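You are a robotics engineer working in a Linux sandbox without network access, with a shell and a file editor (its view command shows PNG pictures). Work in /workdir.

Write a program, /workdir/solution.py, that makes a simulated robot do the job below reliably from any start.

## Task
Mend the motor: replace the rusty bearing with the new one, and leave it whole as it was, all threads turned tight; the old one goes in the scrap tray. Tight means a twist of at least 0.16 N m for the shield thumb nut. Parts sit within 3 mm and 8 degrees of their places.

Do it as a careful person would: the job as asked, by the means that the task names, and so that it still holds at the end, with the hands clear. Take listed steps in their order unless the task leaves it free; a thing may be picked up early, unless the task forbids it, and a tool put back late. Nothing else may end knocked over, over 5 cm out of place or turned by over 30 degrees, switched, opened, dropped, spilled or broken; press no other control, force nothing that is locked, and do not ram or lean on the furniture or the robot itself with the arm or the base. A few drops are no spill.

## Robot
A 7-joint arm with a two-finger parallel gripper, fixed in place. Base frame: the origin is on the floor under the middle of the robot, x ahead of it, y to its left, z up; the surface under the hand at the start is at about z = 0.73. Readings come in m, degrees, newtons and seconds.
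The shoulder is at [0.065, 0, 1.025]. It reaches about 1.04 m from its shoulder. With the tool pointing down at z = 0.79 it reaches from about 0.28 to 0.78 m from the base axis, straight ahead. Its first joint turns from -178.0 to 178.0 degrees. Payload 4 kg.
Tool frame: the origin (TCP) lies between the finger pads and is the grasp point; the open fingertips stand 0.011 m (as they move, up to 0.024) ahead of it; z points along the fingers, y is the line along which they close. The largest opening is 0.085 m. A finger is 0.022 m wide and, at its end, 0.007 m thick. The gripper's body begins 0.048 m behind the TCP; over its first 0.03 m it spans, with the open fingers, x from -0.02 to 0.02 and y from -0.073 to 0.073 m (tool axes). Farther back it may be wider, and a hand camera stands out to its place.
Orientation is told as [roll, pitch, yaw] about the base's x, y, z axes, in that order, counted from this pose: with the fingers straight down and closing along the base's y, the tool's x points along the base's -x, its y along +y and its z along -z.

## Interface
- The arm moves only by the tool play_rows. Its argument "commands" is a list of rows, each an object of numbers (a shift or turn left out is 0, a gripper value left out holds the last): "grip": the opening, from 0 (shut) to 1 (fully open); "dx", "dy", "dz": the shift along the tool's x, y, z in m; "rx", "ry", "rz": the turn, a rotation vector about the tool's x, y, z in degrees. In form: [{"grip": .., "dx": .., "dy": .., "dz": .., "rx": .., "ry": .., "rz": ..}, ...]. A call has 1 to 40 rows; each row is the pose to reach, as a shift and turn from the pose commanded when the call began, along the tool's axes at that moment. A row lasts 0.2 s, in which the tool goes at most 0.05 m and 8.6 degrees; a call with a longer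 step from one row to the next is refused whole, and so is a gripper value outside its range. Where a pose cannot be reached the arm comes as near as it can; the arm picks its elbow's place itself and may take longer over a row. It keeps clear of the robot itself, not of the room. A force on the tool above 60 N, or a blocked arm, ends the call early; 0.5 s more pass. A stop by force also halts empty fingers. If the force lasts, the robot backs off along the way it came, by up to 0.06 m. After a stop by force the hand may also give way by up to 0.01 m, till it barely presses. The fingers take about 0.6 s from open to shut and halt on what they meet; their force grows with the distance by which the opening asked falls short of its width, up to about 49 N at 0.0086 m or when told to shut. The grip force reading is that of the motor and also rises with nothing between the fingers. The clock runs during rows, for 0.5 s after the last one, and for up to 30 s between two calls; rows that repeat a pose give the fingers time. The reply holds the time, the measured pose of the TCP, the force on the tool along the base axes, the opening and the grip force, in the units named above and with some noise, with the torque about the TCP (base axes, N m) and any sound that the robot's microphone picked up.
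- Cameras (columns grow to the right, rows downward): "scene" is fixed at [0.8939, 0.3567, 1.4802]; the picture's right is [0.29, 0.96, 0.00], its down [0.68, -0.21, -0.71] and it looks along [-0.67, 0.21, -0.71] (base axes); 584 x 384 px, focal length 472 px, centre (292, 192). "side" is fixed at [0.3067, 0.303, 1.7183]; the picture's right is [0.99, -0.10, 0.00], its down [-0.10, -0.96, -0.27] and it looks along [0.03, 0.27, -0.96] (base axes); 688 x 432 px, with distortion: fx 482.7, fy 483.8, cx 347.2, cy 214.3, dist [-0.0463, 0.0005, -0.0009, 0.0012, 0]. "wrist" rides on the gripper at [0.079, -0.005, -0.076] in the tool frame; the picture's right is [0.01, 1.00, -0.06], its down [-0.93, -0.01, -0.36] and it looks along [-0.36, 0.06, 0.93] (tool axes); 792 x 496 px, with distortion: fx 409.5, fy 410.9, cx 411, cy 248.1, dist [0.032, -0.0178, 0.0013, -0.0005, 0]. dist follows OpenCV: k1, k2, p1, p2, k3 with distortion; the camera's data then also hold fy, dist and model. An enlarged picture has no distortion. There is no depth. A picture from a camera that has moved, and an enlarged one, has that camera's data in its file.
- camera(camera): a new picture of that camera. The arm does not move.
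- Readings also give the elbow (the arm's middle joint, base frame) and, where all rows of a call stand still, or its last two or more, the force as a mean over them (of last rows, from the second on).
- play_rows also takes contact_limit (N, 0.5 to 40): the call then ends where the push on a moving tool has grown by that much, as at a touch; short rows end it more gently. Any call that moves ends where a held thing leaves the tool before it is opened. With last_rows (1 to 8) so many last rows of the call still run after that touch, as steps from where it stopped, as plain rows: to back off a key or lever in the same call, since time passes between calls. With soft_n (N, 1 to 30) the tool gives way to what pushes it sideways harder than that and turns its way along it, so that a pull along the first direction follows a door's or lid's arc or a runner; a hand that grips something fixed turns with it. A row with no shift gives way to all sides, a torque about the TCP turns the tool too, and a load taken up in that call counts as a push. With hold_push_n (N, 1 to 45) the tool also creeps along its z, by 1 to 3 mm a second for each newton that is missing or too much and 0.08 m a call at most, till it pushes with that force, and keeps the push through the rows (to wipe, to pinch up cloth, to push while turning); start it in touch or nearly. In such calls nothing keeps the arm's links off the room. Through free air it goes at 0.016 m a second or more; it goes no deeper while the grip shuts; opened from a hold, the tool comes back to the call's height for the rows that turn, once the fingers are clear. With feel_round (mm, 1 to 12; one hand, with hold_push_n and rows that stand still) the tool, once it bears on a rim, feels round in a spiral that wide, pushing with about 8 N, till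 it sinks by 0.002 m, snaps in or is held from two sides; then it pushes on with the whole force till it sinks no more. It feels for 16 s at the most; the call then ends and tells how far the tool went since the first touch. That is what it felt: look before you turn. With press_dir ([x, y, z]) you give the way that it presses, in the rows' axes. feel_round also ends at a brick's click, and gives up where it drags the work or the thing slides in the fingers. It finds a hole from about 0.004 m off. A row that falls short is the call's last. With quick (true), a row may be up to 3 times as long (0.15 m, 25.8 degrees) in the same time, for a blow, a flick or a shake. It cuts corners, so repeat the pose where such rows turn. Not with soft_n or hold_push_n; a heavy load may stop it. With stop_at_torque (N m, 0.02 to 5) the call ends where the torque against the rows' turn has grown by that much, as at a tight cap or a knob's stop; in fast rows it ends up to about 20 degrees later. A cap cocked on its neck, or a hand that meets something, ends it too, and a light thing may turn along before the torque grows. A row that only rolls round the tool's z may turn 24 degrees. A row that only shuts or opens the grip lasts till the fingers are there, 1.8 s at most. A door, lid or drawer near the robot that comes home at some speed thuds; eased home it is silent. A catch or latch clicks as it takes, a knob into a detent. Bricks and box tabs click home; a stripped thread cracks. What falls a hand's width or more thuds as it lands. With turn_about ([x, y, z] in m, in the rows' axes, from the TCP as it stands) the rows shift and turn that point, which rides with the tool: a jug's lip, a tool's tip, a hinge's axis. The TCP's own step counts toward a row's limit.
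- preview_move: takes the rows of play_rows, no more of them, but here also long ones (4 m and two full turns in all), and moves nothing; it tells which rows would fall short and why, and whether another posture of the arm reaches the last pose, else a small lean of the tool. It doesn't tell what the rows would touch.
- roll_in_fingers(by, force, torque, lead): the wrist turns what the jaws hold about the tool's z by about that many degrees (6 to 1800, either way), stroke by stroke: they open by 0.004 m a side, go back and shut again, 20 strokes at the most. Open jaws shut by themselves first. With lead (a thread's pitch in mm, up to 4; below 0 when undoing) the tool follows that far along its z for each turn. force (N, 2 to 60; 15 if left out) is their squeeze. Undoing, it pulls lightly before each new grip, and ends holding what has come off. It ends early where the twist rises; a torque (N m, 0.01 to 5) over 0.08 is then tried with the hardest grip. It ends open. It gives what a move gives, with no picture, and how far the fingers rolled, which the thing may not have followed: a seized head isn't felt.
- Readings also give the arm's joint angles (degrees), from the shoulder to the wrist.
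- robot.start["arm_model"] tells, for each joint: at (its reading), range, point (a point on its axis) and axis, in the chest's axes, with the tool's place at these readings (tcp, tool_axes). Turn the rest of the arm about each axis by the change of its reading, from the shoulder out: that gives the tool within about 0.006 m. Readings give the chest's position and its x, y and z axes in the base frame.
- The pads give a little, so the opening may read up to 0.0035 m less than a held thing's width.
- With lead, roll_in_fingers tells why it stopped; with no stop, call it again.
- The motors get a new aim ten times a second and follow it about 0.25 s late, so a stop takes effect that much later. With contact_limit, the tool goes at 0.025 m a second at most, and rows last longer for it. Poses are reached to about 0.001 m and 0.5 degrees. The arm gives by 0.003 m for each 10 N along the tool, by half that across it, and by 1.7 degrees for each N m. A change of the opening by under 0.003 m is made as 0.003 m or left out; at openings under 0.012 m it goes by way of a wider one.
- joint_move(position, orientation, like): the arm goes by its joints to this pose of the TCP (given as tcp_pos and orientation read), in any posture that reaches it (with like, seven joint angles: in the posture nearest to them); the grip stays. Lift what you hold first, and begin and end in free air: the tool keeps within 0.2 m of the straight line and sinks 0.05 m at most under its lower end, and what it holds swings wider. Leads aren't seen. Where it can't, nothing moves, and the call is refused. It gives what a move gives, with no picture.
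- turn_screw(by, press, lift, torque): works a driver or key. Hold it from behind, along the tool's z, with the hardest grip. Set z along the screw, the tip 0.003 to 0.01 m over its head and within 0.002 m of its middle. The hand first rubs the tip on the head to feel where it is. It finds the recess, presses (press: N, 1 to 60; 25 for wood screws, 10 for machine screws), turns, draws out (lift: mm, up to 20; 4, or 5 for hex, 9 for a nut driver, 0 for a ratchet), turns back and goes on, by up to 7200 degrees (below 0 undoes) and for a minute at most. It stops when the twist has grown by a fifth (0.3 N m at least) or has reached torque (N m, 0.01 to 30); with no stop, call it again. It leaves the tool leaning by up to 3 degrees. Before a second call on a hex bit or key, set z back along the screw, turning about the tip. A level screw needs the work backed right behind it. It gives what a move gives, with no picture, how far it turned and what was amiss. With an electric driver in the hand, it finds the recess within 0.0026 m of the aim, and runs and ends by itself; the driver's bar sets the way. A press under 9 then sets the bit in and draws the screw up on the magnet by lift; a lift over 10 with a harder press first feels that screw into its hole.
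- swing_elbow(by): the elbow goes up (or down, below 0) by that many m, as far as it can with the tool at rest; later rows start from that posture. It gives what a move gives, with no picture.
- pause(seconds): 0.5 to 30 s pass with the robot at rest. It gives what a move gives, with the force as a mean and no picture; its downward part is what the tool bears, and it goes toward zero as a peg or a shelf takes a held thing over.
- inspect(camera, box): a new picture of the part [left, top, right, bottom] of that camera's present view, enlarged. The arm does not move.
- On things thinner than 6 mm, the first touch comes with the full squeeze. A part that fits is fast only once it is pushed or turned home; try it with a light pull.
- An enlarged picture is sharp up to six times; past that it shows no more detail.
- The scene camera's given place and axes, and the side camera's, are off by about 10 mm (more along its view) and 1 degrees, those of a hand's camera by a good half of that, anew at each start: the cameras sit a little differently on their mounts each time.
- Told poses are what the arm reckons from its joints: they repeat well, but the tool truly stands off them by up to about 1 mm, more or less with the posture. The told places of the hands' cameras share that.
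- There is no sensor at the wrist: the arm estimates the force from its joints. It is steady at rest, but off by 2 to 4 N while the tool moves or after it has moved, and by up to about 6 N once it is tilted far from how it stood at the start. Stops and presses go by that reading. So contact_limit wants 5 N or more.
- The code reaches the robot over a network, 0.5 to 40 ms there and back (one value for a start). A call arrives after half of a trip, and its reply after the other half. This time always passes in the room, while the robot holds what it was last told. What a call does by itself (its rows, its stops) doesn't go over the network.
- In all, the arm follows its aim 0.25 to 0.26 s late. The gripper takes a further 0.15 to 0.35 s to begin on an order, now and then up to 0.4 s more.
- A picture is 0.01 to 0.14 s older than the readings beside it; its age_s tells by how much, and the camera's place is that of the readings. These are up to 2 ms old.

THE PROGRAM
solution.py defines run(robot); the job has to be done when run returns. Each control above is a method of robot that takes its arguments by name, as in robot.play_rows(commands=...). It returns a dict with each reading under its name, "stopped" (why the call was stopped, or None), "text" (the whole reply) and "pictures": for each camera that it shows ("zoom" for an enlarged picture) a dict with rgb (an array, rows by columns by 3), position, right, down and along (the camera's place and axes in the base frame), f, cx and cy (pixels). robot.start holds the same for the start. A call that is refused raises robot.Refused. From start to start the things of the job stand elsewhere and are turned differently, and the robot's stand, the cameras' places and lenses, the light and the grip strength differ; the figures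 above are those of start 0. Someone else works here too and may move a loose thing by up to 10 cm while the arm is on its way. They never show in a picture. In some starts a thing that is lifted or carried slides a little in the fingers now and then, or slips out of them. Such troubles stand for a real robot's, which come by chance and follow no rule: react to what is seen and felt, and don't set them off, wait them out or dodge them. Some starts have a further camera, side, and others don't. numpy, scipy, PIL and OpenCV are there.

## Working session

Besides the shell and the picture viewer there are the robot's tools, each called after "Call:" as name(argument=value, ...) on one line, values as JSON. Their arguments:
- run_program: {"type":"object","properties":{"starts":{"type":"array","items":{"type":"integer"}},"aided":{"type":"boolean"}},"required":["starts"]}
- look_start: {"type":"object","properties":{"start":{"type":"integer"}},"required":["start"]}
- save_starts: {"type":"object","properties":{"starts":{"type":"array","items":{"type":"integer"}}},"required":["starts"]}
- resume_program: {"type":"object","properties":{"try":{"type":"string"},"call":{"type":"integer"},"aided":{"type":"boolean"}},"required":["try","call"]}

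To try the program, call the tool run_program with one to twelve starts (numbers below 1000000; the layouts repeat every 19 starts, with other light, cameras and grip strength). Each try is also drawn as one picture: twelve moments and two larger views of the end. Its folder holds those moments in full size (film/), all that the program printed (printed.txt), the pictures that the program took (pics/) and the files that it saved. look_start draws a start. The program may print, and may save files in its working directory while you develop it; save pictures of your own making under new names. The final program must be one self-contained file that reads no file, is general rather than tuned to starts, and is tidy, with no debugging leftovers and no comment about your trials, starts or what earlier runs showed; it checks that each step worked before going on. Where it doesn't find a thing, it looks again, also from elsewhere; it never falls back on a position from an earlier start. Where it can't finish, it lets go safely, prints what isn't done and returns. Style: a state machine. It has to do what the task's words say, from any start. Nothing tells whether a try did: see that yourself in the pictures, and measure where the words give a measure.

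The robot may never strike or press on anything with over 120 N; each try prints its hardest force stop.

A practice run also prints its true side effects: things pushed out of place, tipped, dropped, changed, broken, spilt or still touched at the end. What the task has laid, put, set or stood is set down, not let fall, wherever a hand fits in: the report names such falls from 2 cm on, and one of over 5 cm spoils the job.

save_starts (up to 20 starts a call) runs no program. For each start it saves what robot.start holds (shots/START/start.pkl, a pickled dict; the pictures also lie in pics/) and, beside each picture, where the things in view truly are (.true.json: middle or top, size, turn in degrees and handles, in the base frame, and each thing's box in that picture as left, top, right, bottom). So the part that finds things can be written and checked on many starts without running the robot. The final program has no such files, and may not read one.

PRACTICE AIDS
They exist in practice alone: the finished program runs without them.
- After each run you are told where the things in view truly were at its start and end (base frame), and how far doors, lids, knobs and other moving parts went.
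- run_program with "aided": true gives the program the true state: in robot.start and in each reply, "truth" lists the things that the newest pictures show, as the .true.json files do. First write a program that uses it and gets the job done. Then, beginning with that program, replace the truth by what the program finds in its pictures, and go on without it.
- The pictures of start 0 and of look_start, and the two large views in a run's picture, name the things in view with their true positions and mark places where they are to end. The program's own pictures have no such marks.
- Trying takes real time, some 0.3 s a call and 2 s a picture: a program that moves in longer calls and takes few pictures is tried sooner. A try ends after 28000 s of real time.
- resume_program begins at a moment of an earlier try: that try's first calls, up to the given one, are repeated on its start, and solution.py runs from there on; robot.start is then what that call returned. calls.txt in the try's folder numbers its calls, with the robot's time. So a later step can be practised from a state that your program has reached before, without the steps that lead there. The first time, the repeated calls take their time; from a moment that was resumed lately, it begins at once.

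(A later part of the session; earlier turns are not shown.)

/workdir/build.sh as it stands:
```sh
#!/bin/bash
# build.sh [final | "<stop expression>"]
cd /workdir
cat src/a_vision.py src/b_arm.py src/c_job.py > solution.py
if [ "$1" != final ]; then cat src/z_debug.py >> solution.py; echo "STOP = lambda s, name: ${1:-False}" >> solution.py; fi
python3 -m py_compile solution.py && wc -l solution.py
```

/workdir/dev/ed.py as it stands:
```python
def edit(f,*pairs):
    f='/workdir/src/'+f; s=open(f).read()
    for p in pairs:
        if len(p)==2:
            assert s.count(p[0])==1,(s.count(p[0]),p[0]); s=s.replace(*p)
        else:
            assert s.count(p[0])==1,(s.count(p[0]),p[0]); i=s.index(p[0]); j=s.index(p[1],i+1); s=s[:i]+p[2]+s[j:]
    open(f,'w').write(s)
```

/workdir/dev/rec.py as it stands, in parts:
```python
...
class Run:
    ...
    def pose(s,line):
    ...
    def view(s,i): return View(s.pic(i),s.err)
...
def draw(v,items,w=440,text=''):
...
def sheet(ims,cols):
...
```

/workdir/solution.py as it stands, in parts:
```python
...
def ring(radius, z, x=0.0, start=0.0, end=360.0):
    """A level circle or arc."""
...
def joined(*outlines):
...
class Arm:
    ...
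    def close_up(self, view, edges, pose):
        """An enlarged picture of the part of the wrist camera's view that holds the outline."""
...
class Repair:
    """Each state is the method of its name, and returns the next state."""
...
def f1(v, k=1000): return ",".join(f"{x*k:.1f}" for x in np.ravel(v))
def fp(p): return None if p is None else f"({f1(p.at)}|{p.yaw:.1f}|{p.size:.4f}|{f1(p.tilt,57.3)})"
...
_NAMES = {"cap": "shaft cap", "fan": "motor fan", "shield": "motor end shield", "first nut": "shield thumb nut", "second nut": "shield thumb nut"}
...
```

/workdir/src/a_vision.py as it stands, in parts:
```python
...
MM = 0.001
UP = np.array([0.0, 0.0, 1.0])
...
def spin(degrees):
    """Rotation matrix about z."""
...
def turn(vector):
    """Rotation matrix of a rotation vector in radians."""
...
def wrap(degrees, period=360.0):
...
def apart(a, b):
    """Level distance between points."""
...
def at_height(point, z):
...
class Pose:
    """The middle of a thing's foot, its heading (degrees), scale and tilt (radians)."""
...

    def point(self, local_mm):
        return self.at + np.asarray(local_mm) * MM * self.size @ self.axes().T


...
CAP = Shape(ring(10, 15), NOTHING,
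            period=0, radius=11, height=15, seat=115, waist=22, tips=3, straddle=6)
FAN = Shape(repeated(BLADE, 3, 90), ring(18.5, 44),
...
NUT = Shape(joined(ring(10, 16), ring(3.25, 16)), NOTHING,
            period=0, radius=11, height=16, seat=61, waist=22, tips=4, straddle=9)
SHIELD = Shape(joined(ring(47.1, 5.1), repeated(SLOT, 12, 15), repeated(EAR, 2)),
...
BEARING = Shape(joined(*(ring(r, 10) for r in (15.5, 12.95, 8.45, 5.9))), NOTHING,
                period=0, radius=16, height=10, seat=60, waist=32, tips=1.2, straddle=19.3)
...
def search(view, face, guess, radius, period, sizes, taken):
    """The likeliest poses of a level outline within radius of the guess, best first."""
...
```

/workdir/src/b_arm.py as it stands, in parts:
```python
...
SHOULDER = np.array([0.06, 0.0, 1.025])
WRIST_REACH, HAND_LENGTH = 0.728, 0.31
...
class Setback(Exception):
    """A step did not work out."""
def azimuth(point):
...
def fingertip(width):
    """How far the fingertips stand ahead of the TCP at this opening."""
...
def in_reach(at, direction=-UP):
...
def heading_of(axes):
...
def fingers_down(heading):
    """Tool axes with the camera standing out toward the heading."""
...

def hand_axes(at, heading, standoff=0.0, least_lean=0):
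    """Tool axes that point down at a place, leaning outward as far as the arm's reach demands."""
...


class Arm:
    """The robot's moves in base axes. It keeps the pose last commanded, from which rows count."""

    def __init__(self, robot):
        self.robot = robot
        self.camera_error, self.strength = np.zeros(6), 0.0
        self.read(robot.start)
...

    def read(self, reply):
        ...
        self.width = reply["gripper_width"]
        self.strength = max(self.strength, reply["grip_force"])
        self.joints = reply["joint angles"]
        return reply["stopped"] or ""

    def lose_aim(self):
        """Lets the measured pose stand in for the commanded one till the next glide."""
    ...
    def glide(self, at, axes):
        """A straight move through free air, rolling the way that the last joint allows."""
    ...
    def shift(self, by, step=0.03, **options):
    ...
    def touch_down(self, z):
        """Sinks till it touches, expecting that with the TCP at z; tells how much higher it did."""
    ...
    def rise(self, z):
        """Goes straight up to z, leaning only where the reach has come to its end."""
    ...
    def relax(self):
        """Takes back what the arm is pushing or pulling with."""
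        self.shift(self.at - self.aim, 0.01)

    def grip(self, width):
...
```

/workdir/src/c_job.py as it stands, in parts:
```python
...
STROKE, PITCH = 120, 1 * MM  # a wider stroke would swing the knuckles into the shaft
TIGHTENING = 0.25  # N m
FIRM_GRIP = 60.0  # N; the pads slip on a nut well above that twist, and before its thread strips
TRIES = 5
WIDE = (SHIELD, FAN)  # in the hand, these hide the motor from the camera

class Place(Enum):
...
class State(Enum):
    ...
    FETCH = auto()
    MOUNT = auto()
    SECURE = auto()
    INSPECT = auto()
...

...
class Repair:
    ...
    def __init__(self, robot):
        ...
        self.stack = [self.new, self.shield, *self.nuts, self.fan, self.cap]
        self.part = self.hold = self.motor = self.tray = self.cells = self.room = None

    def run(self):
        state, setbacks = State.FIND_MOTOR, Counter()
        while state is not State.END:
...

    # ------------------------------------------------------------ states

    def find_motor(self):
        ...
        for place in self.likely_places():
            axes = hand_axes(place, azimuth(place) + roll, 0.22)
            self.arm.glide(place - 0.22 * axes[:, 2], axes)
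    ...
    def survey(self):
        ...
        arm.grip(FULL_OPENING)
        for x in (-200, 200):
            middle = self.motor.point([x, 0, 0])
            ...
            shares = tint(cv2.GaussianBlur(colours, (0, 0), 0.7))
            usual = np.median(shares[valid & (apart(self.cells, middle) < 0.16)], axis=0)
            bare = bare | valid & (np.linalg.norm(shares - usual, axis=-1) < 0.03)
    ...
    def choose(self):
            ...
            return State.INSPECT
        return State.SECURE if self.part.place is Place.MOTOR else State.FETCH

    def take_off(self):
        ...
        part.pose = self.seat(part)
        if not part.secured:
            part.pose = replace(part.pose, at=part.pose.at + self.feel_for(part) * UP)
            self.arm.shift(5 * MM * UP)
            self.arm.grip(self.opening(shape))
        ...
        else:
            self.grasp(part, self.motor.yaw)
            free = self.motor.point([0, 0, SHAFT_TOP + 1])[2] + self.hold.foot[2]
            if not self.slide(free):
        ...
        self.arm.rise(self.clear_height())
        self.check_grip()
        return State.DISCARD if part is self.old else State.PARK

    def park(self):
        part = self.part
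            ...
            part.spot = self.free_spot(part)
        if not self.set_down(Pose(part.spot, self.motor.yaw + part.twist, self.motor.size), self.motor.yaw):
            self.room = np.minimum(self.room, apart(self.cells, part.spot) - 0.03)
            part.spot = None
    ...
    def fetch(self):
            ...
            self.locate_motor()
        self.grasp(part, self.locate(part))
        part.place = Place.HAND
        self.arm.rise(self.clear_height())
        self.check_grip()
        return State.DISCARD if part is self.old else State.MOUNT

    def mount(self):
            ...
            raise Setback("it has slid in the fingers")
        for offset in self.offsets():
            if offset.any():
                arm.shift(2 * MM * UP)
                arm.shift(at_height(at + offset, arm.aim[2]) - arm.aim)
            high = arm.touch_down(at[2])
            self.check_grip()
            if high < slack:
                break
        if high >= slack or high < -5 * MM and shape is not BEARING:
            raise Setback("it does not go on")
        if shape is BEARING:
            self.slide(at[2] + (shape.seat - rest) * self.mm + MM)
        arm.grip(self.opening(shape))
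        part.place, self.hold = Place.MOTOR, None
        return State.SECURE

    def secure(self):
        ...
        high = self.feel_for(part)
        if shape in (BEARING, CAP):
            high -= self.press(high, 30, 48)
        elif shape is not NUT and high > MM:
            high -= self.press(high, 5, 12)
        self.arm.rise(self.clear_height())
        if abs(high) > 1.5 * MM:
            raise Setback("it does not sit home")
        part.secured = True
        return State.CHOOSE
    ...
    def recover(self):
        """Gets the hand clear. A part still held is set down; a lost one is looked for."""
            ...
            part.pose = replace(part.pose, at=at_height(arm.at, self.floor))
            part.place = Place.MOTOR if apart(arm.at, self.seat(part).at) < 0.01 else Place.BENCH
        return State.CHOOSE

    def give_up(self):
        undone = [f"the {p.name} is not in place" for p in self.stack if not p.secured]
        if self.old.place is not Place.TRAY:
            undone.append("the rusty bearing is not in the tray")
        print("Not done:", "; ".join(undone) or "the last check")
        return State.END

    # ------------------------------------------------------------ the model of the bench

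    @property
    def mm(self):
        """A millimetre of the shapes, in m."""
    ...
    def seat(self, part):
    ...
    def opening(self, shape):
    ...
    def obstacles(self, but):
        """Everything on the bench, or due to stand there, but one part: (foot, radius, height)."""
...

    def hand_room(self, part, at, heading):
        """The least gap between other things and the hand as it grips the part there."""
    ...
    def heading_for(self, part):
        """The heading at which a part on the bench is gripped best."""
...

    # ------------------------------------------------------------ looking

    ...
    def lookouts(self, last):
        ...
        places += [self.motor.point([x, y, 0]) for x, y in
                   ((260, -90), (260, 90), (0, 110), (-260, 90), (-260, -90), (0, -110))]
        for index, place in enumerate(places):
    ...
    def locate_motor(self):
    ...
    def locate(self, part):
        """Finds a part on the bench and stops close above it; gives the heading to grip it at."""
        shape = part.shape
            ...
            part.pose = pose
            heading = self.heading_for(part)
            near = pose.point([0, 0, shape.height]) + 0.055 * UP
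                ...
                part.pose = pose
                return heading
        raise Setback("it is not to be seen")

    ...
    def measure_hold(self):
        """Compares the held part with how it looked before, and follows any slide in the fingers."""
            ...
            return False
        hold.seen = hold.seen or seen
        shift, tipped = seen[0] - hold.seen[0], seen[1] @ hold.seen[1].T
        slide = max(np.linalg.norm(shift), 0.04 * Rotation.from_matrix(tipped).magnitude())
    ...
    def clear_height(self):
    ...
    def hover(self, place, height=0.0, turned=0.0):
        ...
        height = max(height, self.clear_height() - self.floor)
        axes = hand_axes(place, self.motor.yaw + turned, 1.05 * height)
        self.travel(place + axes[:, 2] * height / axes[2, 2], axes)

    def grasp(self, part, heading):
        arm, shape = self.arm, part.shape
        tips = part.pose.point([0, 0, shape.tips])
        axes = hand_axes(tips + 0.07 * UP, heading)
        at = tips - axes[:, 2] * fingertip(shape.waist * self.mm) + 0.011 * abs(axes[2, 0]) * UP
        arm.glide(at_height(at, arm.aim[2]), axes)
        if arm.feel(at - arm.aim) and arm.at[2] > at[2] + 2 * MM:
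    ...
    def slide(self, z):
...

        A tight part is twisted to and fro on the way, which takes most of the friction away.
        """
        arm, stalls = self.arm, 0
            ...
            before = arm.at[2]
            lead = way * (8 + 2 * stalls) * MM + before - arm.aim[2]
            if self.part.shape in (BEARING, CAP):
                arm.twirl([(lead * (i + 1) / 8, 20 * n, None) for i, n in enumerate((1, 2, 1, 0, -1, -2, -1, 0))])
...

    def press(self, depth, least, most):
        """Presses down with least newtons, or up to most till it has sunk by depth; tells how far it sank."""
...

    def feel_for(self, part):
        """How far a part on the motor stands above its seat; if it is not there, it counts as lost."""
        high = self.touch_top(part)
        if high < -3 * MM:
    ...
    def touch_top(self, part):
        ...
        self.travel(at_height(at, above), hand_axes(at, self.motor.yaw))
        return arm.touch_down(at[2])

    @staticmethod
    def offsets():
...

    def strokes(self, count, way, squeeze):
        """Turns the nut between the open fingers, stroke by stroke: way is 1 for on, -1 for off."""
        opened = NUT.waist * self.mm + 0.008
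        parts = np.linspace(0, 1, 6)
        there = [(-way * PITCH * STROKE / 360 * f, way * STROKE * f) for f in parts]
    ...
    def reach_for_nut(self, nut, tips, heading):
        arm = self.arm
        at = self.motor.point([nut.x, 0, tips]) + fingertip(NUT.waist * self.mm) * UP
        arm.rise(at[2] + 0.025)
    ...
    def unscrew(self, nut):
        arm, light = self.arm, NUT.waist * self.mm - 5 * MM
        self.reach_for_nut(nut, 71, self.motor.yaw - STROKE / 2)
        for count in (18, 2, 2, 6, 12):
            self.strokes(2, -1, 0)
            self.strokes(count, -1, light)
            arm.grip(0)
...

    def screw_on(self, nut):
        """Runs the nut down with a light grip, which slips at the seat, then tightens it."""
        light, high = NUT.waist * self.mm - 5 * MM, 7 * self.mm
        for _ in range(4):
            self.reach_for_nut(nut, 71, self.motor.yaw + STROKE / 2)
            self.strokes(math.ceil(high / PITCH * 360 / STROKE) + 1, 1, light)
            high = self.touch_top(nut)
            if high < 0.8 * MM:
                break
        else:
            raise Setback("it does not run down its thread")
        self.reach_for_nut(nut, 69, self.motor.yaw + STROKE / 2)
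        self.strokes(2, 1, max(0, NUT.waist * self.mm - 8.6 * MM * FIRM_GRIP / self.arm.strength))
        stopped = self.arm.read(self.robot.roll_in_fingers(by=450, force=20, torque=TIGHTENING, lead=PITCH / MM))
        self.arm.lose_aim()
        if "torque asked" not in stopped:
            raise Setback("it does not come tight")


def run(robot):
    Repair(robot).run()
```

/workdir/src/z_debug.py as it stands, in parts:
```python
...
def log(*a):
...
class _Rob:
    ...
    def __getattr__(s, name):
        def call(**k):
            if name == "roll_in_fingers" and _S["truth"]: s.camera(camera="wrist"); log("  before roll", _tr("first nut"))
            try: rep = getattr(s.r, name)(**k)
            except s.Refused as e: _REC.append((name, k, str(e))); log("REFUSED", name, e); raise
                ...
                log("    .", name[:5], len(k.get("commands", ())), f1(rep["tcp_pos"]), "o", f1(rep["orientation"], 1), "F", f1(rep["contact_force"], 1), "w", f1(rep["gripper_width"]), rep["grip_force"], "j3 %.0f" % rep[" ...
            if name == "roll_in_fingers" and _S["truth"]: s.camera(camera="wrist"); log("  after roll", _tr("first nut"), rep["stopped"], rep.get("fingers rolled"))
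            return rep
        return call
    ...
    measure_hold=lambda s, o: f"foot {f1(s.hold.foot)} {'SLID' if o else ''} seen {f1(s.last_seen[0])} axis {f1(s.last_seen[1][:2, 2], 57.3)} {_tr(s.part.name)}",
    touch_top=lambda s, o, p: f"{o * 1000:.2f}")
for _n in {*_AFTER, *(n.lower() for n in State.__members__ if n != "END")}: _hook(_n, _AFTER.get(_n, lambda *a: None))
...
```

```bash
cd /workdir/runs; for s in 019_start4* 019_start5* 017*; do echo $s $(awk '/STATE take_off cap/{f=1} /measure_hold/{if(f)g=1} /STATE park/{if(g)exit} g' $s/log.txt | grep 'play_ 8' | awk '{split($7,p,","); split($11,f,","); printf "r%.0f z%.1f F%s | ", sqrt((p[1]-60)^2+p[2]^2), p[3], f[3]}'); done
```

```text
019_start40 r610 z885.0 F-15.9 | r611 z893.3 F-1.7 | r611 z901.4 F-2.4 |
019_start41 r550 z903.5 F-0.8 | r549 z911.9 F-2.1 |
019_start42 r496 z890.2 F-15.3 | r495 z899.9 F-1.4 | r495 z908.1 F-2.6 |
019_start43
019_start44 r668 z894.4 F1.2 | r668 z902.2 F0.8 |
019_start45 r576 z894.7 F-0.4 | r576 z902.6 F-0.3 |
019_start46 r566 z888.5 F0.1 | r566 z897.2 F-0.5 |
019_start47 r651 z887.1 F-15.1 | r651 z887.2 F-14.5 | r650 z887.1 F-16.4 | r650 z887.2 F-15.3 | r650 z887.4 F-13.9 | r650 z905.1 F0.0 | r649 z886.7 F-16.1 | r649 z897.1 F0.9 | r650 z905.4 F-0.1 |
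019_start48 r556 z893.7 F0.3 | r556 z901.6 F-1.0 |
019_start49 r603 z897.7 F0.3 | r603 z906.1 F-0.5 |
019_start50 r609 z889.4 F-13.1 | r609 z899.6 F0.3 |
019_start58 r637 z895.9 F-12.2 | r636 z896.1 F-14.6 | r637 z908.6 F1.9 |
017_start1 r637 z897.2 F-13.7 | r637 z899.7 F-13.8 | r637 z900.3 F-15.9 | r637 z911.1 F-0.6 |
017_start2 r611 z892.4 F-0.9 | r611 z901.7 F-0.1 |
017_start29 r558 z898.1 F2.2 |
017_start3 r551 z907.4 F0.5 |
017_start6 r668 z895.2 F0.1 | r668 z903.5 F0.8 |
017_start9 r652 z899.8 F1.5 |
```

```bash
cd /workdir/runs; for s in 019_start4[012456789] 019_start5* 017_start[23]*; do echo $s $(grep 'touch_top' $s/log.txt | awk '{printf "%s ", $5}'); done; for s in 48 49; do grep -B3 -A1 -m1 'stopped in row' 019_start$s/log.txt | cut -c1-150; grep ' calibrate (' 019_start$s/log.txt| cut -c1-250; awk '/STATE secure new/{f=1} /STATE choose/{if(f)exit} f' 019_start$s/log.txt | tail -7 | cut -c1-150;  done
```

```text
019_start40 0.17 0.10 0.37 0.47 0.47 0.47 0.13 0.97
019_start41 0.36 0.41 0.64 0.84 0.54 0.64 0.27 1.26
019_start42 0.56 0.34 0.78 0.48 0.58 0.68 0.37 1.24 0.24
019_start44 0.81 0.33 0.49 0.49 0.59 0.69 0.41
019_start45 0.64 0.32 0.68 0.58 0.78 0.68 0.37 0.86
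019_start46 0.59 0.26 0.46 0.56
019_start47 -0.03 0.30 0.13 0.38 0.38 0.48 0.48 0.23 1.07 -0.23
019_start48 0.52 0.35 0.63 0.63 0.73 0.63 0.57 1.32
019_start49 0.69 0.45 0.66 0.66 0.66 0.66 0.25 1.17
019_start50 0.41 0.21 -0.06 0.41 0.31 0.41 0.41 0.32 0.68 1.08
019_start58 0.39 0.17 0.42 0.52 0.52 0.52 0.46 1.25
017_start2 0.19 -0.16 0.21 0.21 0.11 0.11 0.07 0.86
017_start29 0.38 0.42 0.60 0.60 0.50 0.60 0.34 0.90
017_start3 0.59 0.24 0.17 0.57 0.57 0.47 0.38 1.07
  33   28.4 p15      . play_ 1 326.4,-493.4,935.3 o 0.1,-0.2,-171.8 F -0.2,-1.8,-0.5 w 6.3 0.0 j3 -20   
  34   30.5 p15      . play_ 8 324.8,-492.5,931.8 o 0.2,-0.2,128.3 F 0.1,-0.1,-0.8 w 6.3 0.2 j3 -4   
  35   32.4 p15      . play_ 7 322.1,-491.3,930.2 o 0.1,0.1,75.4 F 0.8,-1.4,0.4 w 6.3 0.1 j3 9   
  36   36.9 p15      . play_ 38 322.3,-491.2,897.2 o 0.1,0.0,75.6 F -0.2,-0.5,1.5 w 6.3 0.1 j3 8 stopped in row 20: the force on the tool chan  
  37   37.9 p15      . play_ 2 321.8,-491.1,930.4 o 0.1,0.1,75.6 F 0.3,-2.0,-2.1 w 6.3 0.0 j3 8   
  37   37.9 p15    calibrate (321.8,-491.5,748.5|-104.5|0.9605|0.0,0.0) err 3.2,-3.6,-8.3,-4.1,-1.2,-9.7 twist -0.2 true [([0.321, -0.492, 0.808], -105.0, 0.9625, [0.749, 0.868])]
 333  564.0 p74      . play_ 2 320.3,-491.0,840.0 o -0.1,0.3,78.3 F -0.9,3.0,10.3 w 18.1 0.6 j3 -5   
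 334  564.9 p74      . play_ 2 320.3,-491.1,839.9 o -0.1,0.3,78.4 F -0.8,5.1,15.0 w 18.1 0.4 j3 -5   
 335  565.9 p74      . play_ 2 320.3,-491.0,839.8 o -0.2,0.5,78.3 F -2.2,5.0,21.0 w 18.5 1.9 j3 -5   
 336  566.8 p74      . play_ 2 320.4,-491.0,839.7 o -0.2,0.5,78.3 F -3.0,6.5,25.5 w 18.5 3.0 j3 -5   
 337  567.7 p74      . play_ 2 320.4,-491.0,839.7 o -0.2,0.6,78.3 F -3.0,6.8,31.4 w 18.5 3.1 j3 -5   
 338  568.8 p74      . play_ 3 320.4,-491.2,840.0 o 0.0,0.1,78.3 F -0.4,0.9,1.9 w 18.1 0.1 j3 -5   
 339  569.9 p74      . play_ 3 320.3,-490.9,921.7 o 0.1,0.1,78.3 F -1.5,-0.3,-2.7 w 18.1 0.1 j3 -4   
  31   27.1 p12      . pause 0 318.4,537.2,934.9 o -0.2,-0.2,174.4 F -0.5,-3.1,-1.7 w 85.1 0.1 j3 5   
  33   29.7 p13      . play_ 1 318.4,537.3,934.9 o -0.2,-0.2,174.4 F -0.5,-3.2,-1.5 w 5.1 0.0 j3 5   
  34   30.6 p13      . play_ 2 322.6,542.4,930.2 o -0.1,-0.2,-169.9 F -1.5,-2.1,0.2 w 5.1 0.1 j3 2   
  35   34.9 p13      . play_ 38 322.5,542.3,900.8 o -0.1,-0.2,-170.1 F -1.9,-1.0,1.3 w 5.1 0.1 j3 2 stopped in row 19: the force on the tool chan  
  36   35.6 p13      . play_ 1 322.5,542.9,929.3 o -0.2,-0.2,-170.0 F -0.6,-1.7,0.3 w 5.1 0.0 j3 2   
  36   35.6 p13    calibrate (322.3,542.7,748.0|10.2|0.9923|0.0,0.0) err 4.1,6.8,-3.8,1.8,2.1,2.7 twist -0.2 true [([0.323, 0.543, 0.81], 10.0, 0.99375, [0.748, 0.871])]
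 331  550.9 p72      . play_ 2 322.3,542.7,841.8 o -0.1,0.1,-169.9 F -3.7,-2.8,14.2 w 19.2 1.3 j3 -18   
 332  551.8 p72      . play_ 2 322.2,542.7,841.7 o -0.1,0.2,-169.9 F -4.6,-5.1,20.7 w 19.2 2.3 j3 -18   
 333  552.7 p72      . play_ 2 322.2,542.7,841.7 o -0.1,0.3,-169.9 F -4.6,-5.0,24.4 w 19.2 2.4 j3 -18   
 334  553.6 p72      . play_ 2 322.2,542.8,841.6 o -0.1,0.4,-169.9 F -5.4,-6.9,30.4 w 19.5 3.7 j3 -18   
 335  554.5 p72      . play_ 2 322.1,542.8,841.6 o -0.2,0.5,-169.9 F -5.4,-6.6,34.2 w 19.5 3.5 j3 -18   
 336  555.6 p72      . play_ 3 322.4,542.9,841.9 o 0.0,-0.1,-169.9 F -2.6,-0.7,3.4 w 19.2 0.1 j3 -18   
 337  556.7 p72      . play_ 3 321.7,543.3,926.2 o 0.0,-0.1,-169.8 F -1.5,-1.1,-0.4 w 19.2 0.1 j3 -19   
```

```bash
cd /workdir/dev; cat > /tmp/v.py <<'E'
exec(open('/workdir/dev/rec.py').read())
a=Run('019_start46'); b=Run('019_start44'); c=Run('019_start48'); d=Run('019_start41')
sheet([draw(a.view(128),[],700),draw(b.view(129),[],700),draw(c.view(111),[],700),draw(d.view(100),[],700)],2)
E
python3 /tmp/v.py
```

```text
(no output)
```

View /tmp/m.png

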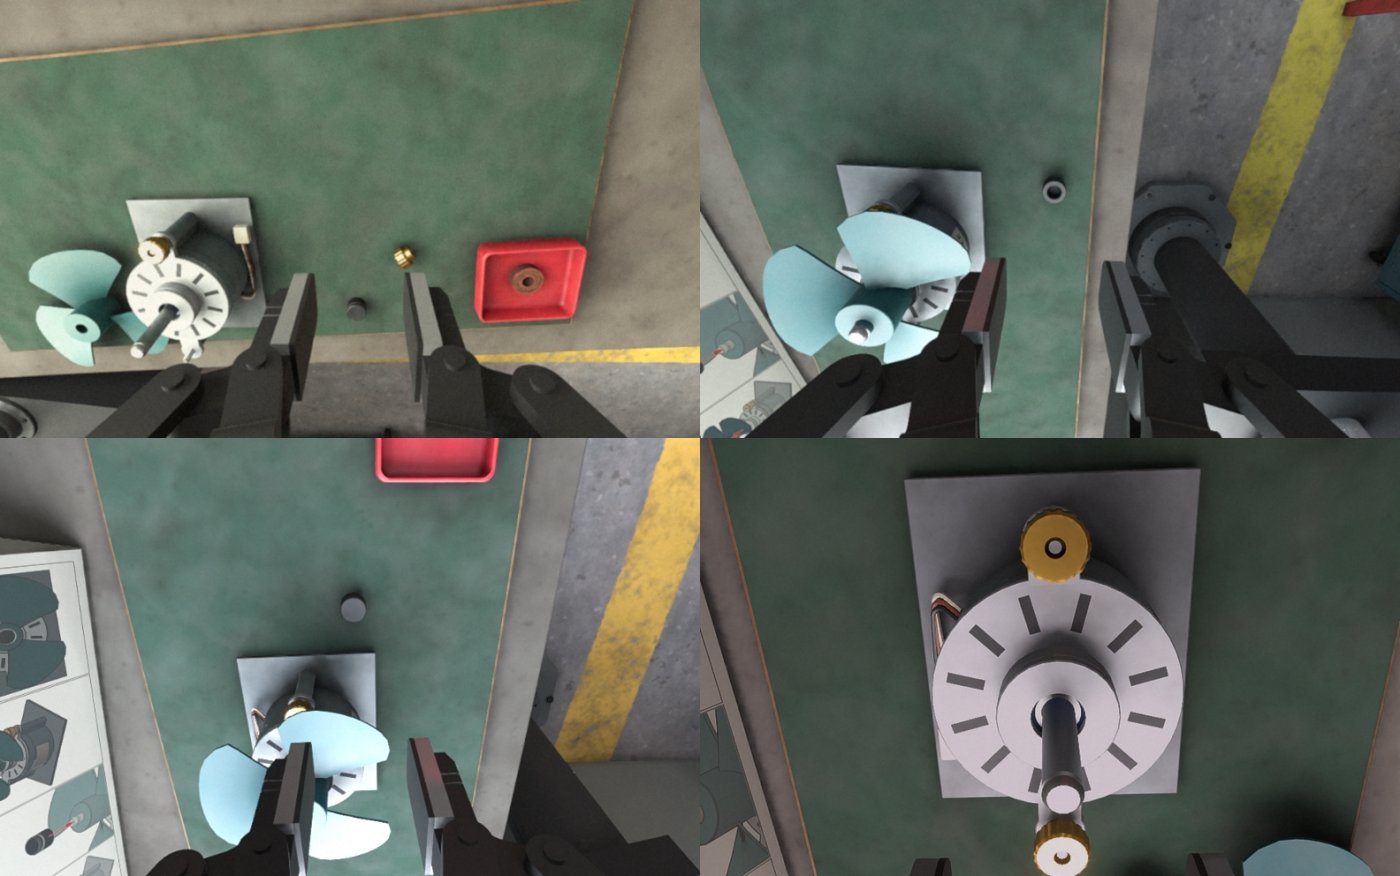

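```bash
cd /workdir; cp -r src /workdir/dev/src_before_021; cat > /tmp/e.py <<'E'
exec(open('/workdir/dev/ed.py').read())
edit('b_arm.py',
('def hand_axes(','class Arm:','''def hand_axes(at, heading, pitch=0.0, standoff=0.0):
    """Tool axes that point down at a place, leaning outward as far as the arm's reach demands.

    A pitch swings the fingers toward the heading, which raises the camera.
    """
    hinge = spin(azimuth(at)) @ [0, -1, 0]
    for lean in np.radians(range(60)):
        axes = turn(hinge * lean) @ fingers_down(heading) @ turn([0, math.radians(pitch), 0])
        if in_reach(at - standoff * axes[:, 2], axes[:, 2]):
            return axes
    raise Setback("the place is out of reach")


'''),
('self.camera_error, self.strength = np.zeros(6), 0.0','self.camera_error, self.snapped = np.zeros(6), False'),
('        self.strength = max(self.strength, reply["grip_force"])\n','        self.snapped |= "snap" in str(reply.get("heard"))\n'),
('''        self.shift(self.at - self.aim, 0.01)
''','''        with suppress(Setback):
            self.shift(self.at - self.aim, 0.01)

    def press(self, newtons):
        """Presses down that hard, or till something snaps home; tells how far it sank."""
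        idle, start = self.force, self.at[2]
        for _ in range(45):
            load = self.force - idle
            if load[2] > newtons or self.snapped:
                break
            with suppress(Setback):
                self.shift(np.r_[0.1 * MM * load[:2], -3.5 * MM], 2 * MM)
        self.relax()
        return start - self.at[2]
'''))
edit('a_vision.py',('tips=3, straddle=6)','tips=2, straddle=13.2)'),('tips=4, straddle=9)','tips=3, straddle=13.2)'))
edit('c_job.py',
('TIGHTENING = 0.25','TRIES','''TIGHTENING = 0.3  # N m; much more would turn the whole motor
PRESSING, NUDGING = 47.0, 10.0  # N
'''),
('''        self.part = self.hold = self.motor = self.tray = self.cells = self.room = None
''','''        self.part = self.hold = self.motor = self.tray = self.cells = self.room = None
        self.setbacks = Counter()
'''),
('        state, setbacks = State.FIND_MOTOR, Counter()','    # ------------------------------------------------------------ states','''        state = State.FIND_MOTOR
        while state is not State.END:
            try:
                state = getattr(self, state.name.lower())()
            except (Setback, self.robot.Refused) as trouble:
                print(f"{state.name}, {self.part.name if self.part else 'motor'}: {trouble}")
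                self.setbacks[state, self.part] += 1
                if state is State.GIVE_UP:
                    return
                state = State.RECOVER if self.setbacks[state, self.part] < TRIES else State.GIVE_UP

'''),
('azimuth(place) + roll, 0.22)','azimuth(place) + roll, standoff=0.22)'),
('self.motor.yaw + turned, 1.05 * height)','self.motor.yaw + turned, standoff=1.05 * height)'),
('for x in (-200, 200):','for x in (-200, 265):'),
('usual = np.median(shares[valid & (apart(self.cells, middle) < 0.16)], axis=0)','usual = np.median(shares[valid & (abs(apart(self.cells, self.motor.at) - 0.15) < 0.04)], axis=0)'),
('''        return State.SECURE if self.part.place is Place.MOTOR else State.FETCH
''','''        if self.part.place is not Place.MOTOR:
            return State.FETCH
        return State.TAKE_OFF if self.setbacks[State.SECURE, self.part] == 2 else State.SECURE
'''),
('''        if not part.secured:
            part.pose = replace(part.pose, at=part.pose.at + self.feel_for(part) * UP)
''','''        if not part.secured:
            self.feel_for(part)
'''),
('''            self.grasp(part, self.motor.yaw)
''','''            leaning_out = (azimuth(self.motor.at), 25)  # so the shoulder has strength left to pull
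            self.grasp(part, *(leaning_out if shape is CAP else (self.motor.yaw, 0)))
            self.measure_hold()
'''),
('''        if not self.set_down(Pose(part.spot, self.motor.yaw + part.twist, self.motor.size), self.motor.yaw):
''','''        pose = Pose(part.spot, self.motor.yaw + part.twist, self.motor.size)
        ways = {heading: self.hand_for(pose, heading) for heading in self.motor.yaw + TURNS}
        if not self.set_down(pose, self.roomiest(part, ways)):
'''),
('WIDE = (','TURNS = np.array(sorted(range(-180, 180, 10), key=abs))\nWIDE = ('),
('''        self.grasp(part, self.locate(part))
''','''        self.grasp(part, *self.locate(part))
        self.measure_hold()
        if not self.hold.true:
            raise Setback("it is not where it was seen")
'''),
('''        part.place, self.hold = Place.MOTOR, None
''','''        part.place, part.pose, part.spot, self.hold = Place.MOTOR, goal, None, None
'''),
('''        for offset in self.offsets():
''','''        arm.snapped = False
        for offset in self.offsets():
'''),
('''        if shape in (BEARING, CAP):
            high -= self.press(high, 30, 48)
''','        part.secured = True','''        if shape in (BEARING, CAP):
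            high -= self.arm.press(PRESSING)
        elif shape in WIDE and high > MM:
            high -= self.arm.press(NUDGING)
        self.arm.rise(self.clear_height())
        if not -1.5 * MM < high < (0.6 * MM if shape is CAP and not self.arm.snapped else 1.5 * MM):
            raise Setback("it does not sit home")
'''),
('''            part.place = Place.MOTOR if apart(arm.at, self.seat(part).at) < 0.01 else Place.BENCH
        return State.CHOOSE
''','''            part.place = Place.MOTOR if apart(arm.at, self.seat(part).at) < 0.015 else Place.BENCH
        elif part.place is Place.MOTOR and not part.secured:
            with suppress(Setback):
                self.locate_motor()
        return State.CHOOSE
'''),
('''    def give_up(self):
''','''    def give_up(self):
        """Tells what is left to do, sets down what the hand holds and gets clear."""
'''),
('''"the last check")
''','''"the last check")
        if self.recover() in (State.PARK, State.DISCARD):
            self.hover(self.free_spot(self.part))
            self.arm.touch_down(self.floor + self.hold.foot[2])
            self.arm.grip(self.opening(self.part.shape))
            self.arm.rise(self.clear_height())
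'''),
('    def hand_room(','    # ------------------------------------------------------------ looking','''    def hand_room(self, part, at, axes):
        """The least gap between other things and the hand at this pose, opened for the part."""
        half, things = self.opening(part.shape) / 2, self.obstacles(part)
        pieces = [(0, half + 0.005, 0.01, 0.012), (0, half + 0.02, -0.024, 0.016),
                  (0, 0.055, -0.053, 0.02), (0.079, 0.025, -0.073, 0.025),
                  (0, 0, -0.12, 0.04), (0, 0, -0.2, 0.05)]
        balls = [(at + axes @ [x, side, z], girth) for x, y, z, girth in pieces for side in {-y, y}]
        return np.min([np.maximum(apart(ball, foot) - radius, ball[..., 2] - self.floor - height) - girth
                       for ball, girth in balls for foot, radius, height in things], axis=0)

    def free_spot(self, part, axes=None):
        """The bare place nearest to motor and robot that has room for the part and the hand."""
        radius, upright = part.shape.radius * self.mm, fingers_down(self.motor.yaw)
        gaps = [apart(self.cells, foot) - r - radius for foot, r, _ in self.obstacles(part)]
        gaps.append(self.room - max(radius / 2, 0.02))
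        handy = in_reach(self.cells + 0.14 * UP)
        for hand in [upright] if axes is None else [upright, axes]:
            at = self.cells + part.shape.tips * self.mm * UP - 0.023 * hand[:, 2]
            gaps.append(self.hand_room(part, at, hand))
            handy &= apart(at - HAND_LENGTH * hand[:, 2], SHOULDER) > 0.26
        cost = (apart(self.cells, self.motor.at) + 0.5 * apart(self.cells, SHOULDER)
                - 50 * np.minimum(np.min(gaps, axis=0), 0.018))
        return self.cells[handy][cost[handy].argmin()]

    def roomiest(self, part, ways):
        """The first key of ways whose hand pose has enough room, or else the most."""
        def merit(way):
            at, axes = ways[way]
            if abs(wrap(heading_of(axes) - azimuth(at))) > 165:
                return -math.inf
            room = min(self.hand_room(part, at, axes), 0.015)
            for side in (-1, 1):
                finger = at + axes @ [0, side * (self.opening(part.shape) / 2 + 0.005), 0.023]
                if finger[2] < self.floor - 3 * MM:
                    room = min(room, -self.room.flat[apart(self.cells, finger).argmin()] - 0.012)
            return room - 0.05 * abs(axes[2, 1]) - 5e-5 * list(ways).index(way)

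        return max(ways, key=merit)

    def grip_pose(self, part, heading, pitch):
        """The hand's pose for gripping a part, whichever way up it lies."""
        shape, axis = part.shape, part.pose.axes()[:, 2]
        drop = abs(axis[2]) * shape.height / 2 + math.hypot(*axis[:2]) * shape.radius - shape.tips
        tips = part.pose.point([0, 0, shape.height / 2]) + at_height(axis * shape.height / 3, -drop) * self.mm
        axes = hand_axes(tips + 0.07 * UP, heading, pitch)
        return tips - axes[:, 2] * fingertip(shape.waist * self.mm) + 0.011 * abs(axes[2, 0]) * UP, axes

    def best_grip(self, part):
        """The heading and pitch at which a part on the bench is gripped best."""
        shape, axis = part.shape, part.pose.axes()[:, 2]
        usual = part.pose.yaw - part.twist if shape.period else self.motor.yaw
        headings = self.motor.yaw + wrap(usual - self.motor.yaw, shape.period or 360) + TURNS
        if abs(axis[2]) < 0.7:
            headings = math.degrees(math.atan2(axis[1], axis[0])) + np.array([0, -16, 16, 180])
        pitches = (0,) if part.pose.upright() else (-20, -10, 0)
        return self.roomiest(part, {(heading, pitch): self.grip_pose(part, heading, pitch)
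                                    for heading in headings for pitch in pitches})

'''),
('((260, -90), (260, 90),','((330, -90), (330, 90),'),
('gives the heading to grip it at."""','gives the best way to grip it."""'),
('heading = self.heading_for(part)','heading, pitch = self.best_grip(part)'),
('                return heading\n','                return heading, pitch\n'),
('    def grasp(','        arm.glide(at_height(at, arm.aim[2]), axes)','''    def grasp(self, part, heading, pitch):
        arm, (at, axes) = self.arm, self.grip_pose(part, heading, pitch)
'''),
('''        self.check_grip()
        self.measure_hold()

''','''        self.check_grip()

'''),
('''        A tight part is twisted to and fro on the way, which takes most of the friction away.
''','''        A bearing is twisted to and fro on the way, which takes most of the friction away.
'''),
('if self.part.shape in (BEARING, CAP):','if self.part.shape is BEARING:'),
('lead = way * (8 + 2 * stalls) * MM','lead = way * (8 + 3 * stalls) * MM'),
('    def press(self, depth','        arm, shape = self.arm, part.shape\n        width','''    def feel_for(self, part):
        """Sets the fingertips on a mounted part; tells how far its top is above where it belongs."""
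'''),
('''        return arm.touch_down(at[2])

    @staticmethod''','''        high = arm.touch_down(at[2])
        if high < -3 * MM:
            part.place, part.pose = Place.BENCH, replace(seat, at=at_height(seat.at, self.floor))
            raise Setback("it is not on the motor")
        part.pose = replace(seat, at=seat.at + high * UP)
        return high

    @staticmethod'''),
('''        arm, shape = self.arm, part.shape
        width = shape.straddle * self.mm
        at = self.seat(part).point(''','''        arm, shape, seat = self.arm, part.shape, self.seat(part)
        width = shape.straddle * self.mm
        at = seat.point('''),
('    def strokes(','        parts = np.linspace','''    def strokes(self, count, way, firm=False):
        """Turns the nut between the open fingers: way is 1 for on, -1 for off.

        Unless it is firm, the grip is so light that it slips once the nut is tight.
        """
        opened = NUT.waist * self.mm + 8 * MM
        squeeze = 0 if firm else NUT.waist * self.mm - 3 * MM
'''),
('        arm, light = self.arm, NUT.waist * self.mm - 5 * MM\n','        arm = self.arm\n'),
('self.strokes(2, -1, 0)','self.strokes(2, -1, firm=True)'),
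('self.strokes(count, -1, light)','self.strokes(count, -1)'),
('    def screw_on(','def run(robot)','''    def screw_on(self, nut):
        """Runs the nut down to its seat, then tightens it."""
        high = nut.pose.at[2] - self.seat(nut).at[2]
        for _ in range(3):
            if high > 0.8 * MM:
                self.reach_for_nut(nut, 71, self.motor.yaw + STROKE / 2)
                self.strokes(math.ceil(high / PITCH * 360 / STROKE) + 1, 1)
            high = self.feel_for(nut)
            if high < MM:
                break
        else:
            raise Setback("it does not run down its thread")
        self.reach_for_nut(nut, 69, self.motor.yaw + STROKE / 2)
        self.strokes(3, 1)
        reply = self.robot.roll_in_fingers(by=25, force=10, torque=TIGHTENING, lead=PITCH / MM)
        stopped = self.arm.read(reply)
        self.arm.lose_aim()
        if "torque asked" not in stopped:
            raise Setback("it does not come tight")


'''))
edit('a_vision.py',('''    def point(self, local_mm):''','''    def upright(self):
        return self.axes()[2, 2] > 0.7

    def point(self, local_mm):'''))
edit('z_debug.py',('touch_top=lambda','feel_for=lambda'),
('''if name == "roll_in_fingers" and _S["truth"]: s.camera(camera="wrist"); log("  before roll", _tr("first nut"))
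            ''',''),
('''            if name == "roll_in_fingers" and _S["truth"]: s.camera(camera="wrist"); log("  after roll", _tr("first nut"), rep["stopped"], rep.get("fingers rolled"))
''',''))
E
python3 /tmp/e.py && ./build.sh; for s in runs/019_start4[0-9]; do grep 'measure_hold' $s/log.txt | awk '{print}' | python3 -c "
import sys,re,numpy as np
o=[]
for l in sys.stdin:
    m=re.search(r'foot (\S+) +(SLID)? *seen (\S+)',l); d=np.array(eval(m[3]))-eval(m[1]); o.append(np.abs(d))
if o: print(np.max(o,0).round(1),np.percentile(o,90,0).round(1))"; done
```

```text
1350 solution.py
[0.9 0.4 0.8] [0.4 0.3 0.7]
[0.8 0.4 1.2] [0.7 0.3 0.9]
[0.9 0.5 2. ] [0.5 0.4 1.1]
[1.7 2.6 2.6] [1.1 2.1 2.4]
[0.8 0.6 0.7] [0.5 0.5 0.6]
[2.  0.5 5.3] [1.  0.4 1.5]
[0.9 0.4 0.9] [0.5 0.3 0.6]
[0.9 0.4 1.1] [0.4 0.3 0.5]
[0.8 0.3 1.7] [0.6 0.3 0.9]
```

```bash
cd /workdir; cat > /tmp/e.py <<'E'
exec(open('/workdir/dev/ed.py').read())
edit('c_job.py',
('    MOUNT = auto()\n','    TURN_UP = auto()\n    MOUNT = auto()\n'),
('''        self.check_grip()
        return State.DISCARD if part is self.old else State.PARK

    def park''','''        self.check_grip()
        return self.onward(State.PARK)

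    def park'''),
('''        return State.DISCARD if part is self.old else State.MOUNT
''','''        return self.onward(State.MOUNT)

    def turn_up(self):
        """Sets a fallen part down with the hand tipped far over, which gives it a quarter turn."""
        arm, part = self.arm, self.part
        axes = hand_axes(self.motor.at, azimuth(self.motor.at), 60)
        spot = self.free_spot(part, axes)
        at = spot + 0.012 * UP - 0.02 * axes[:, 2]
        self.travel(at + 0.04 * UP, axes)
        if not abs(arm.touch_down(at[2])) < 0.014:
            raise Setback("it does not come to stand")
        part.pose, part.place, self.hold = Pose(spot, 0, self.motor.size), Place.BENCH, None
        arm.grip(self.opening(part.shape))
        arm.rise(self.clear_height())
        return State.CHOOSE
'''),
('''            return State.DISCARD if part is self.old else State.PARK
''','''            return self.onward(State.PARK)
'''),
('''        if self.recover() in (State.PARK, State.DISCARD):
''','''        self.recover()
        if self.hold:
'''),
('''    # ------------------------------------------------------------ the model of the bench
''','''    def onward(self, usual):
        """The state that deals with the part in the hand."""
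        if not self.part.pose.upright():
            return State.TURN_UP
        return State.DISCARD if self.part is self.old else usual

    # ------------------------------------------------------------ the model of the bench
'''),
('''        hold.seen = hold.seen or seen
''','''        if not hold.seen:
            hold.seen, hold.true = seen, abs(seen[0][0] - hold.foot[0]) < 2.5 * MM
'''),
('''        self.measure_hold()
        if not self.hold.true:
            raise Setback("it is not where''','''        if part.pose.upright():
            self.measure_hold()
        if not self.hold.true:
            raise Setback("it is not where'''))
E
python3 /tmp/e.py && ./build.sh; python3 - <<'E'
import pickle
R=pickle.load(open('/workdir/runs/019_start46/rec.pkl','rb'))
T=[r['truth'] for n,k,r in R if not isinstance(r,str) and r.get('truth')]
for t in T[-8]:
    if 'nut' in t['name'] or 'cap' in t['name']: print(t)
print([r['heard'] for n,k,r in R if not isinstance(r,str) and r.get('heard')])
E
```

```text
1374 solution.py
{'name': 'shield thumb nut', 'centre': [0.213, 0.512, 0.809], 'size': [0.021, 0.021, 0.015], 'yaw': 132.0, 'tilt': 0, 'foot_top_z': [0.801, 0.816]}
{'name': 'shield thumb nut', 'centre': [0.422, 0.505, 0.754], 'size': [0.021, 0.021, 0.015], 'yaw': -45.0, 'tilt': 90, 'foot_top_z': [0.741, 0.767]}
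{'name': 'shaft cap', 'centre': [0.385, 0.432, 0.75], 'size': [0.021, 0.021, 0.014], 'yaw': 13.0, 'tilt': 0, 'foot_top_z': [0.743, 0.757]}
['pop', 'thud']
```

```bash
cd /workdir; cat > dev/exp_flip.py <<'E'
def _flips(J, part):
    arm, R, shape = J.arm, J.robot, part.shape
    axis = UP
    for cycle in range(7):
        arm.grip(J.opening(shape)); J.hover(at_height(part.pose.at, J.floor), 0.22); v = arm.view()
        t = min((t for t in _S["truth"] if t["name"] == _NAMES[part.name]), key=lambda t: np.linalg.norm(np.array(t["centre"]) - part.pose.at))
        c = np.array(t["centre"]); tilt = math.radians(t["tilt"])
        flat = at_height(axis, 0) if abs(axis[2]) < .999 else np.array([1., 0, 0]); flat /= np.linalg.norm(flat)
        pose = Pose(c, 0, J.motor.size, tuple(np.cross(UP, flat)[:2] * tilt))
        moved_by = apart(c, part.pose.at)
        part.pose = replace(pose, at=pose.point([0, 0, -shape.height / 2]))
        log("EXP far", part.name, fp(part.pose), "tilt", t["tilt"], "moved", f1(moved_by))
        if cycle > 1 and t["tilt"] < 10: break
        e = joined(ring(11, 0), ring(11, 15)); arm.close_up(v, e, part.pose)
        for turned in ((cycle * 25 - 20, 150 + cycle * 10) if cycle else ()):
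            heading = J.motor.yaw + turned
            near = c + 0.065 * UP
            if J.hand_room(part, near, hand_axes(near, heading)) < 0.01: near = near + 0.06 * UP
            J.hover(at_height(near, J.floor), turned=turned); arm.glide(near, hand_axes(near, heading))
            v = arm.view(); log("EXP near", part.name, fp(part.pose), "tilt", t["tilt"]); arm.close_up(v, e, part.pose)
            arm.rise(J.clear_height())
        heading, pitch = J.best_grip(part)
        if cycle == 0: heading, pitch = J.roomiest(part, {(h, -20): J.grip_pose(part, h, -20) for h in J.motor.yaw + TURNS})
        if cycle == 1 and 60 < t["tilt"] < 120:
            p = Pose(c, 0, J.motor.size, tuple(-np.array(pose.tilt))); part.pose = replace(p, at=p.point([0, 0, -shape.height / 2])); heading, pitch = J.best_grip(part)
        log("EXP grip", round(wrap(heading - azimuth(c))), pitch, "room", f1(J.hand_room(part, *J.grip_pose(part, heading, pitch))), "r", f1(apart(c, SHOULDER)))
        J.hover(at_height(c, J.floor), turned=heading - J.motor.yaw); near = c + 0.065 * UP; arm.glide(near, hand_axes(near, heading))
        J.grasp(part, heading, pitch); part.place = Place.HAND; arm.rise(J.clear_height()); J.check_grip()
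        axis = (hand_axes(J.motor.at, azimuth(J.motor.at), 60) @ J.hold.axes)[:, 2]
        J.turn_up()
    part.spot = part.pose.at
_park = Repair.park; _done = set()
def _park2(self):
    out = _park(self)
    if self.part.name in EXP_PARTS and self.part not in _done:
        _done.add(self.part)
        try: _flips(self, self.part)
        except (Setback, self.robot.Refused) as e: log("EXP fail", e); raise KeyboardInterrupt
        if len(_done) == len(EXP_PARTS) and EXP_STOP: raise KeyboardInterrupt
    return out
Repair.park = _park2
E
./build.sh; cat dev/exp_flip.py >> solution.py; echo 'EXP_PARTS=("cap",); EXP_STOP=True' >> solution.py; python3 -m py_compile solution.py
```

```text
1374 solution.py
```

Call:
run_program(starts=[42,47], aided=true)

```text
start 42: the program ran to its end; ended at 101 s after 85 calls; force stops 0; side effects: motor cap is still touched; picture: runs/021_start42/film.png
truly, at the start (base frame, m): new bearing middle [0.455, 0.327, 0.751], turned -3.0 degrees; motor end shield middle [0.303, 0.433, 0.814], turned -3.0 degrees; motor fan middle [0.303, 0.44, 0.841], turned -3.0 degrees; shield thumb nut middle [0.364, 0.43, 0.818], turned 11.0 degrees; shaft cap middle [0.303, 0.433, 0.871], turned -3.0 degrees; motor scrap top [0.585, 0.326, 0.75], turned -167.0 degrees; fan motor middle [0.303, 0.433, 0.81], turned -3.0 degrees; motor job board middle [0.302, 0.423, 0.741], turned -3.0 degrees; scrap tray middle [0.585, 0.326, 0.758], turned -167.0 degrees
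truly, at the end (base frame, m): new bearing middle [0.455, 0.327, 0.751], turned -3.0 degrees; motor end shield middle [0.303, 0.433, 0.814], turned -3.0 degrees; motor fan middle [0.303, 0.44, 0.841], turned -3.0 degrees; shield thumb nut middle [0.241, 0.436, 0.817], turned -3.0 degrees; shield thumb nut middle [0.364, 0.43, 0.818], turned 11.0 degrees; shaft cap middle [0.087, 0.43, 0.917], turned 8.0 degrees; motor scrap top [0.585, 0.326, 0.75], turned -167.0 degrees; fan motor middle [0.303, 0.433, 0.81], turned -3.0 degrees; motor job board middle [0.302, 0.423, 0.741], turned -3.0 degrees; blue shirt middle [-0.17, 0.638, 0.782], its own corners (two of the hem, then the upper outer ends) [[-0.076, 0.642, 0.742], [-0.181, 0.62, 0.74], [-0.083, 0.763, 0.751], [-0.104, 0.575, 0.74]], the middle of its top edge [-0.279, 0.676, 0.744], 12% lying open; washing basket middle [-0.177, 0.661, 0.777], turned 87.0 degrees; motor leaflet middle [0.32, 0.752, 0.868], turned -3.0 degrees
stopped by hook
sim 101.4 real 94 calls 85 pics 25

start 47: the program ran to its end; ended at 185 s after 146 calls; force stops 0; side effects: none; picture: runs/021_start47/film.png
truly, at the start (base frame, m): new bearing middle [0.376, 0.551, 0.742], turned 4.0 degrees; motor end shield middle [0.213, 0.633, 0.807], turned 4.0 degrees; motor fan middle [0.212, 0.64, 0.835], turned 4.0 degrees; shield thumb nut middle [0.149, 0.628, 0.81], turned 4.0 degrees; shield thumb nut middle [0.277, 0.638, 0.81], turned 4.0 degrees; shaft cap middle [0.213, 0.633, 0.867], turned 4.0 degrees; motor scrap top [0.509, 0.567, 0.74], turned 102.0 degrees
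truly, at the end (base frame, m): new bearing middle [0.376, 0.551, 0.742], turned 4.0 degrees; motor end shield middle [0.213, 0.632, 0.807], turned 4.0 degrees; motor fan middle [0.212, 0.639, 0.835], turned 4.0 degrees; shield thumb nut middle [0.277, 0.637, 0.81], turned 4.0 degrees; shaft cap middle [0.419, 0.517, 0.745], turned 168.0 degrees; motor scrap top [0.509, 0.567, 0.74], turned 102.0 degrees; scrap tray middle [0.509, 0.567, 0.747], turned 102.0 degrees; fan motor middle [0.213, 0.632, 0.803], turned 4.0 degrees; motor job board middle [0.213, 0.623, 0.731], turned 4.0 degrees
stopped by hook
sim 185.1 real 165 calls 146 pics 35
```

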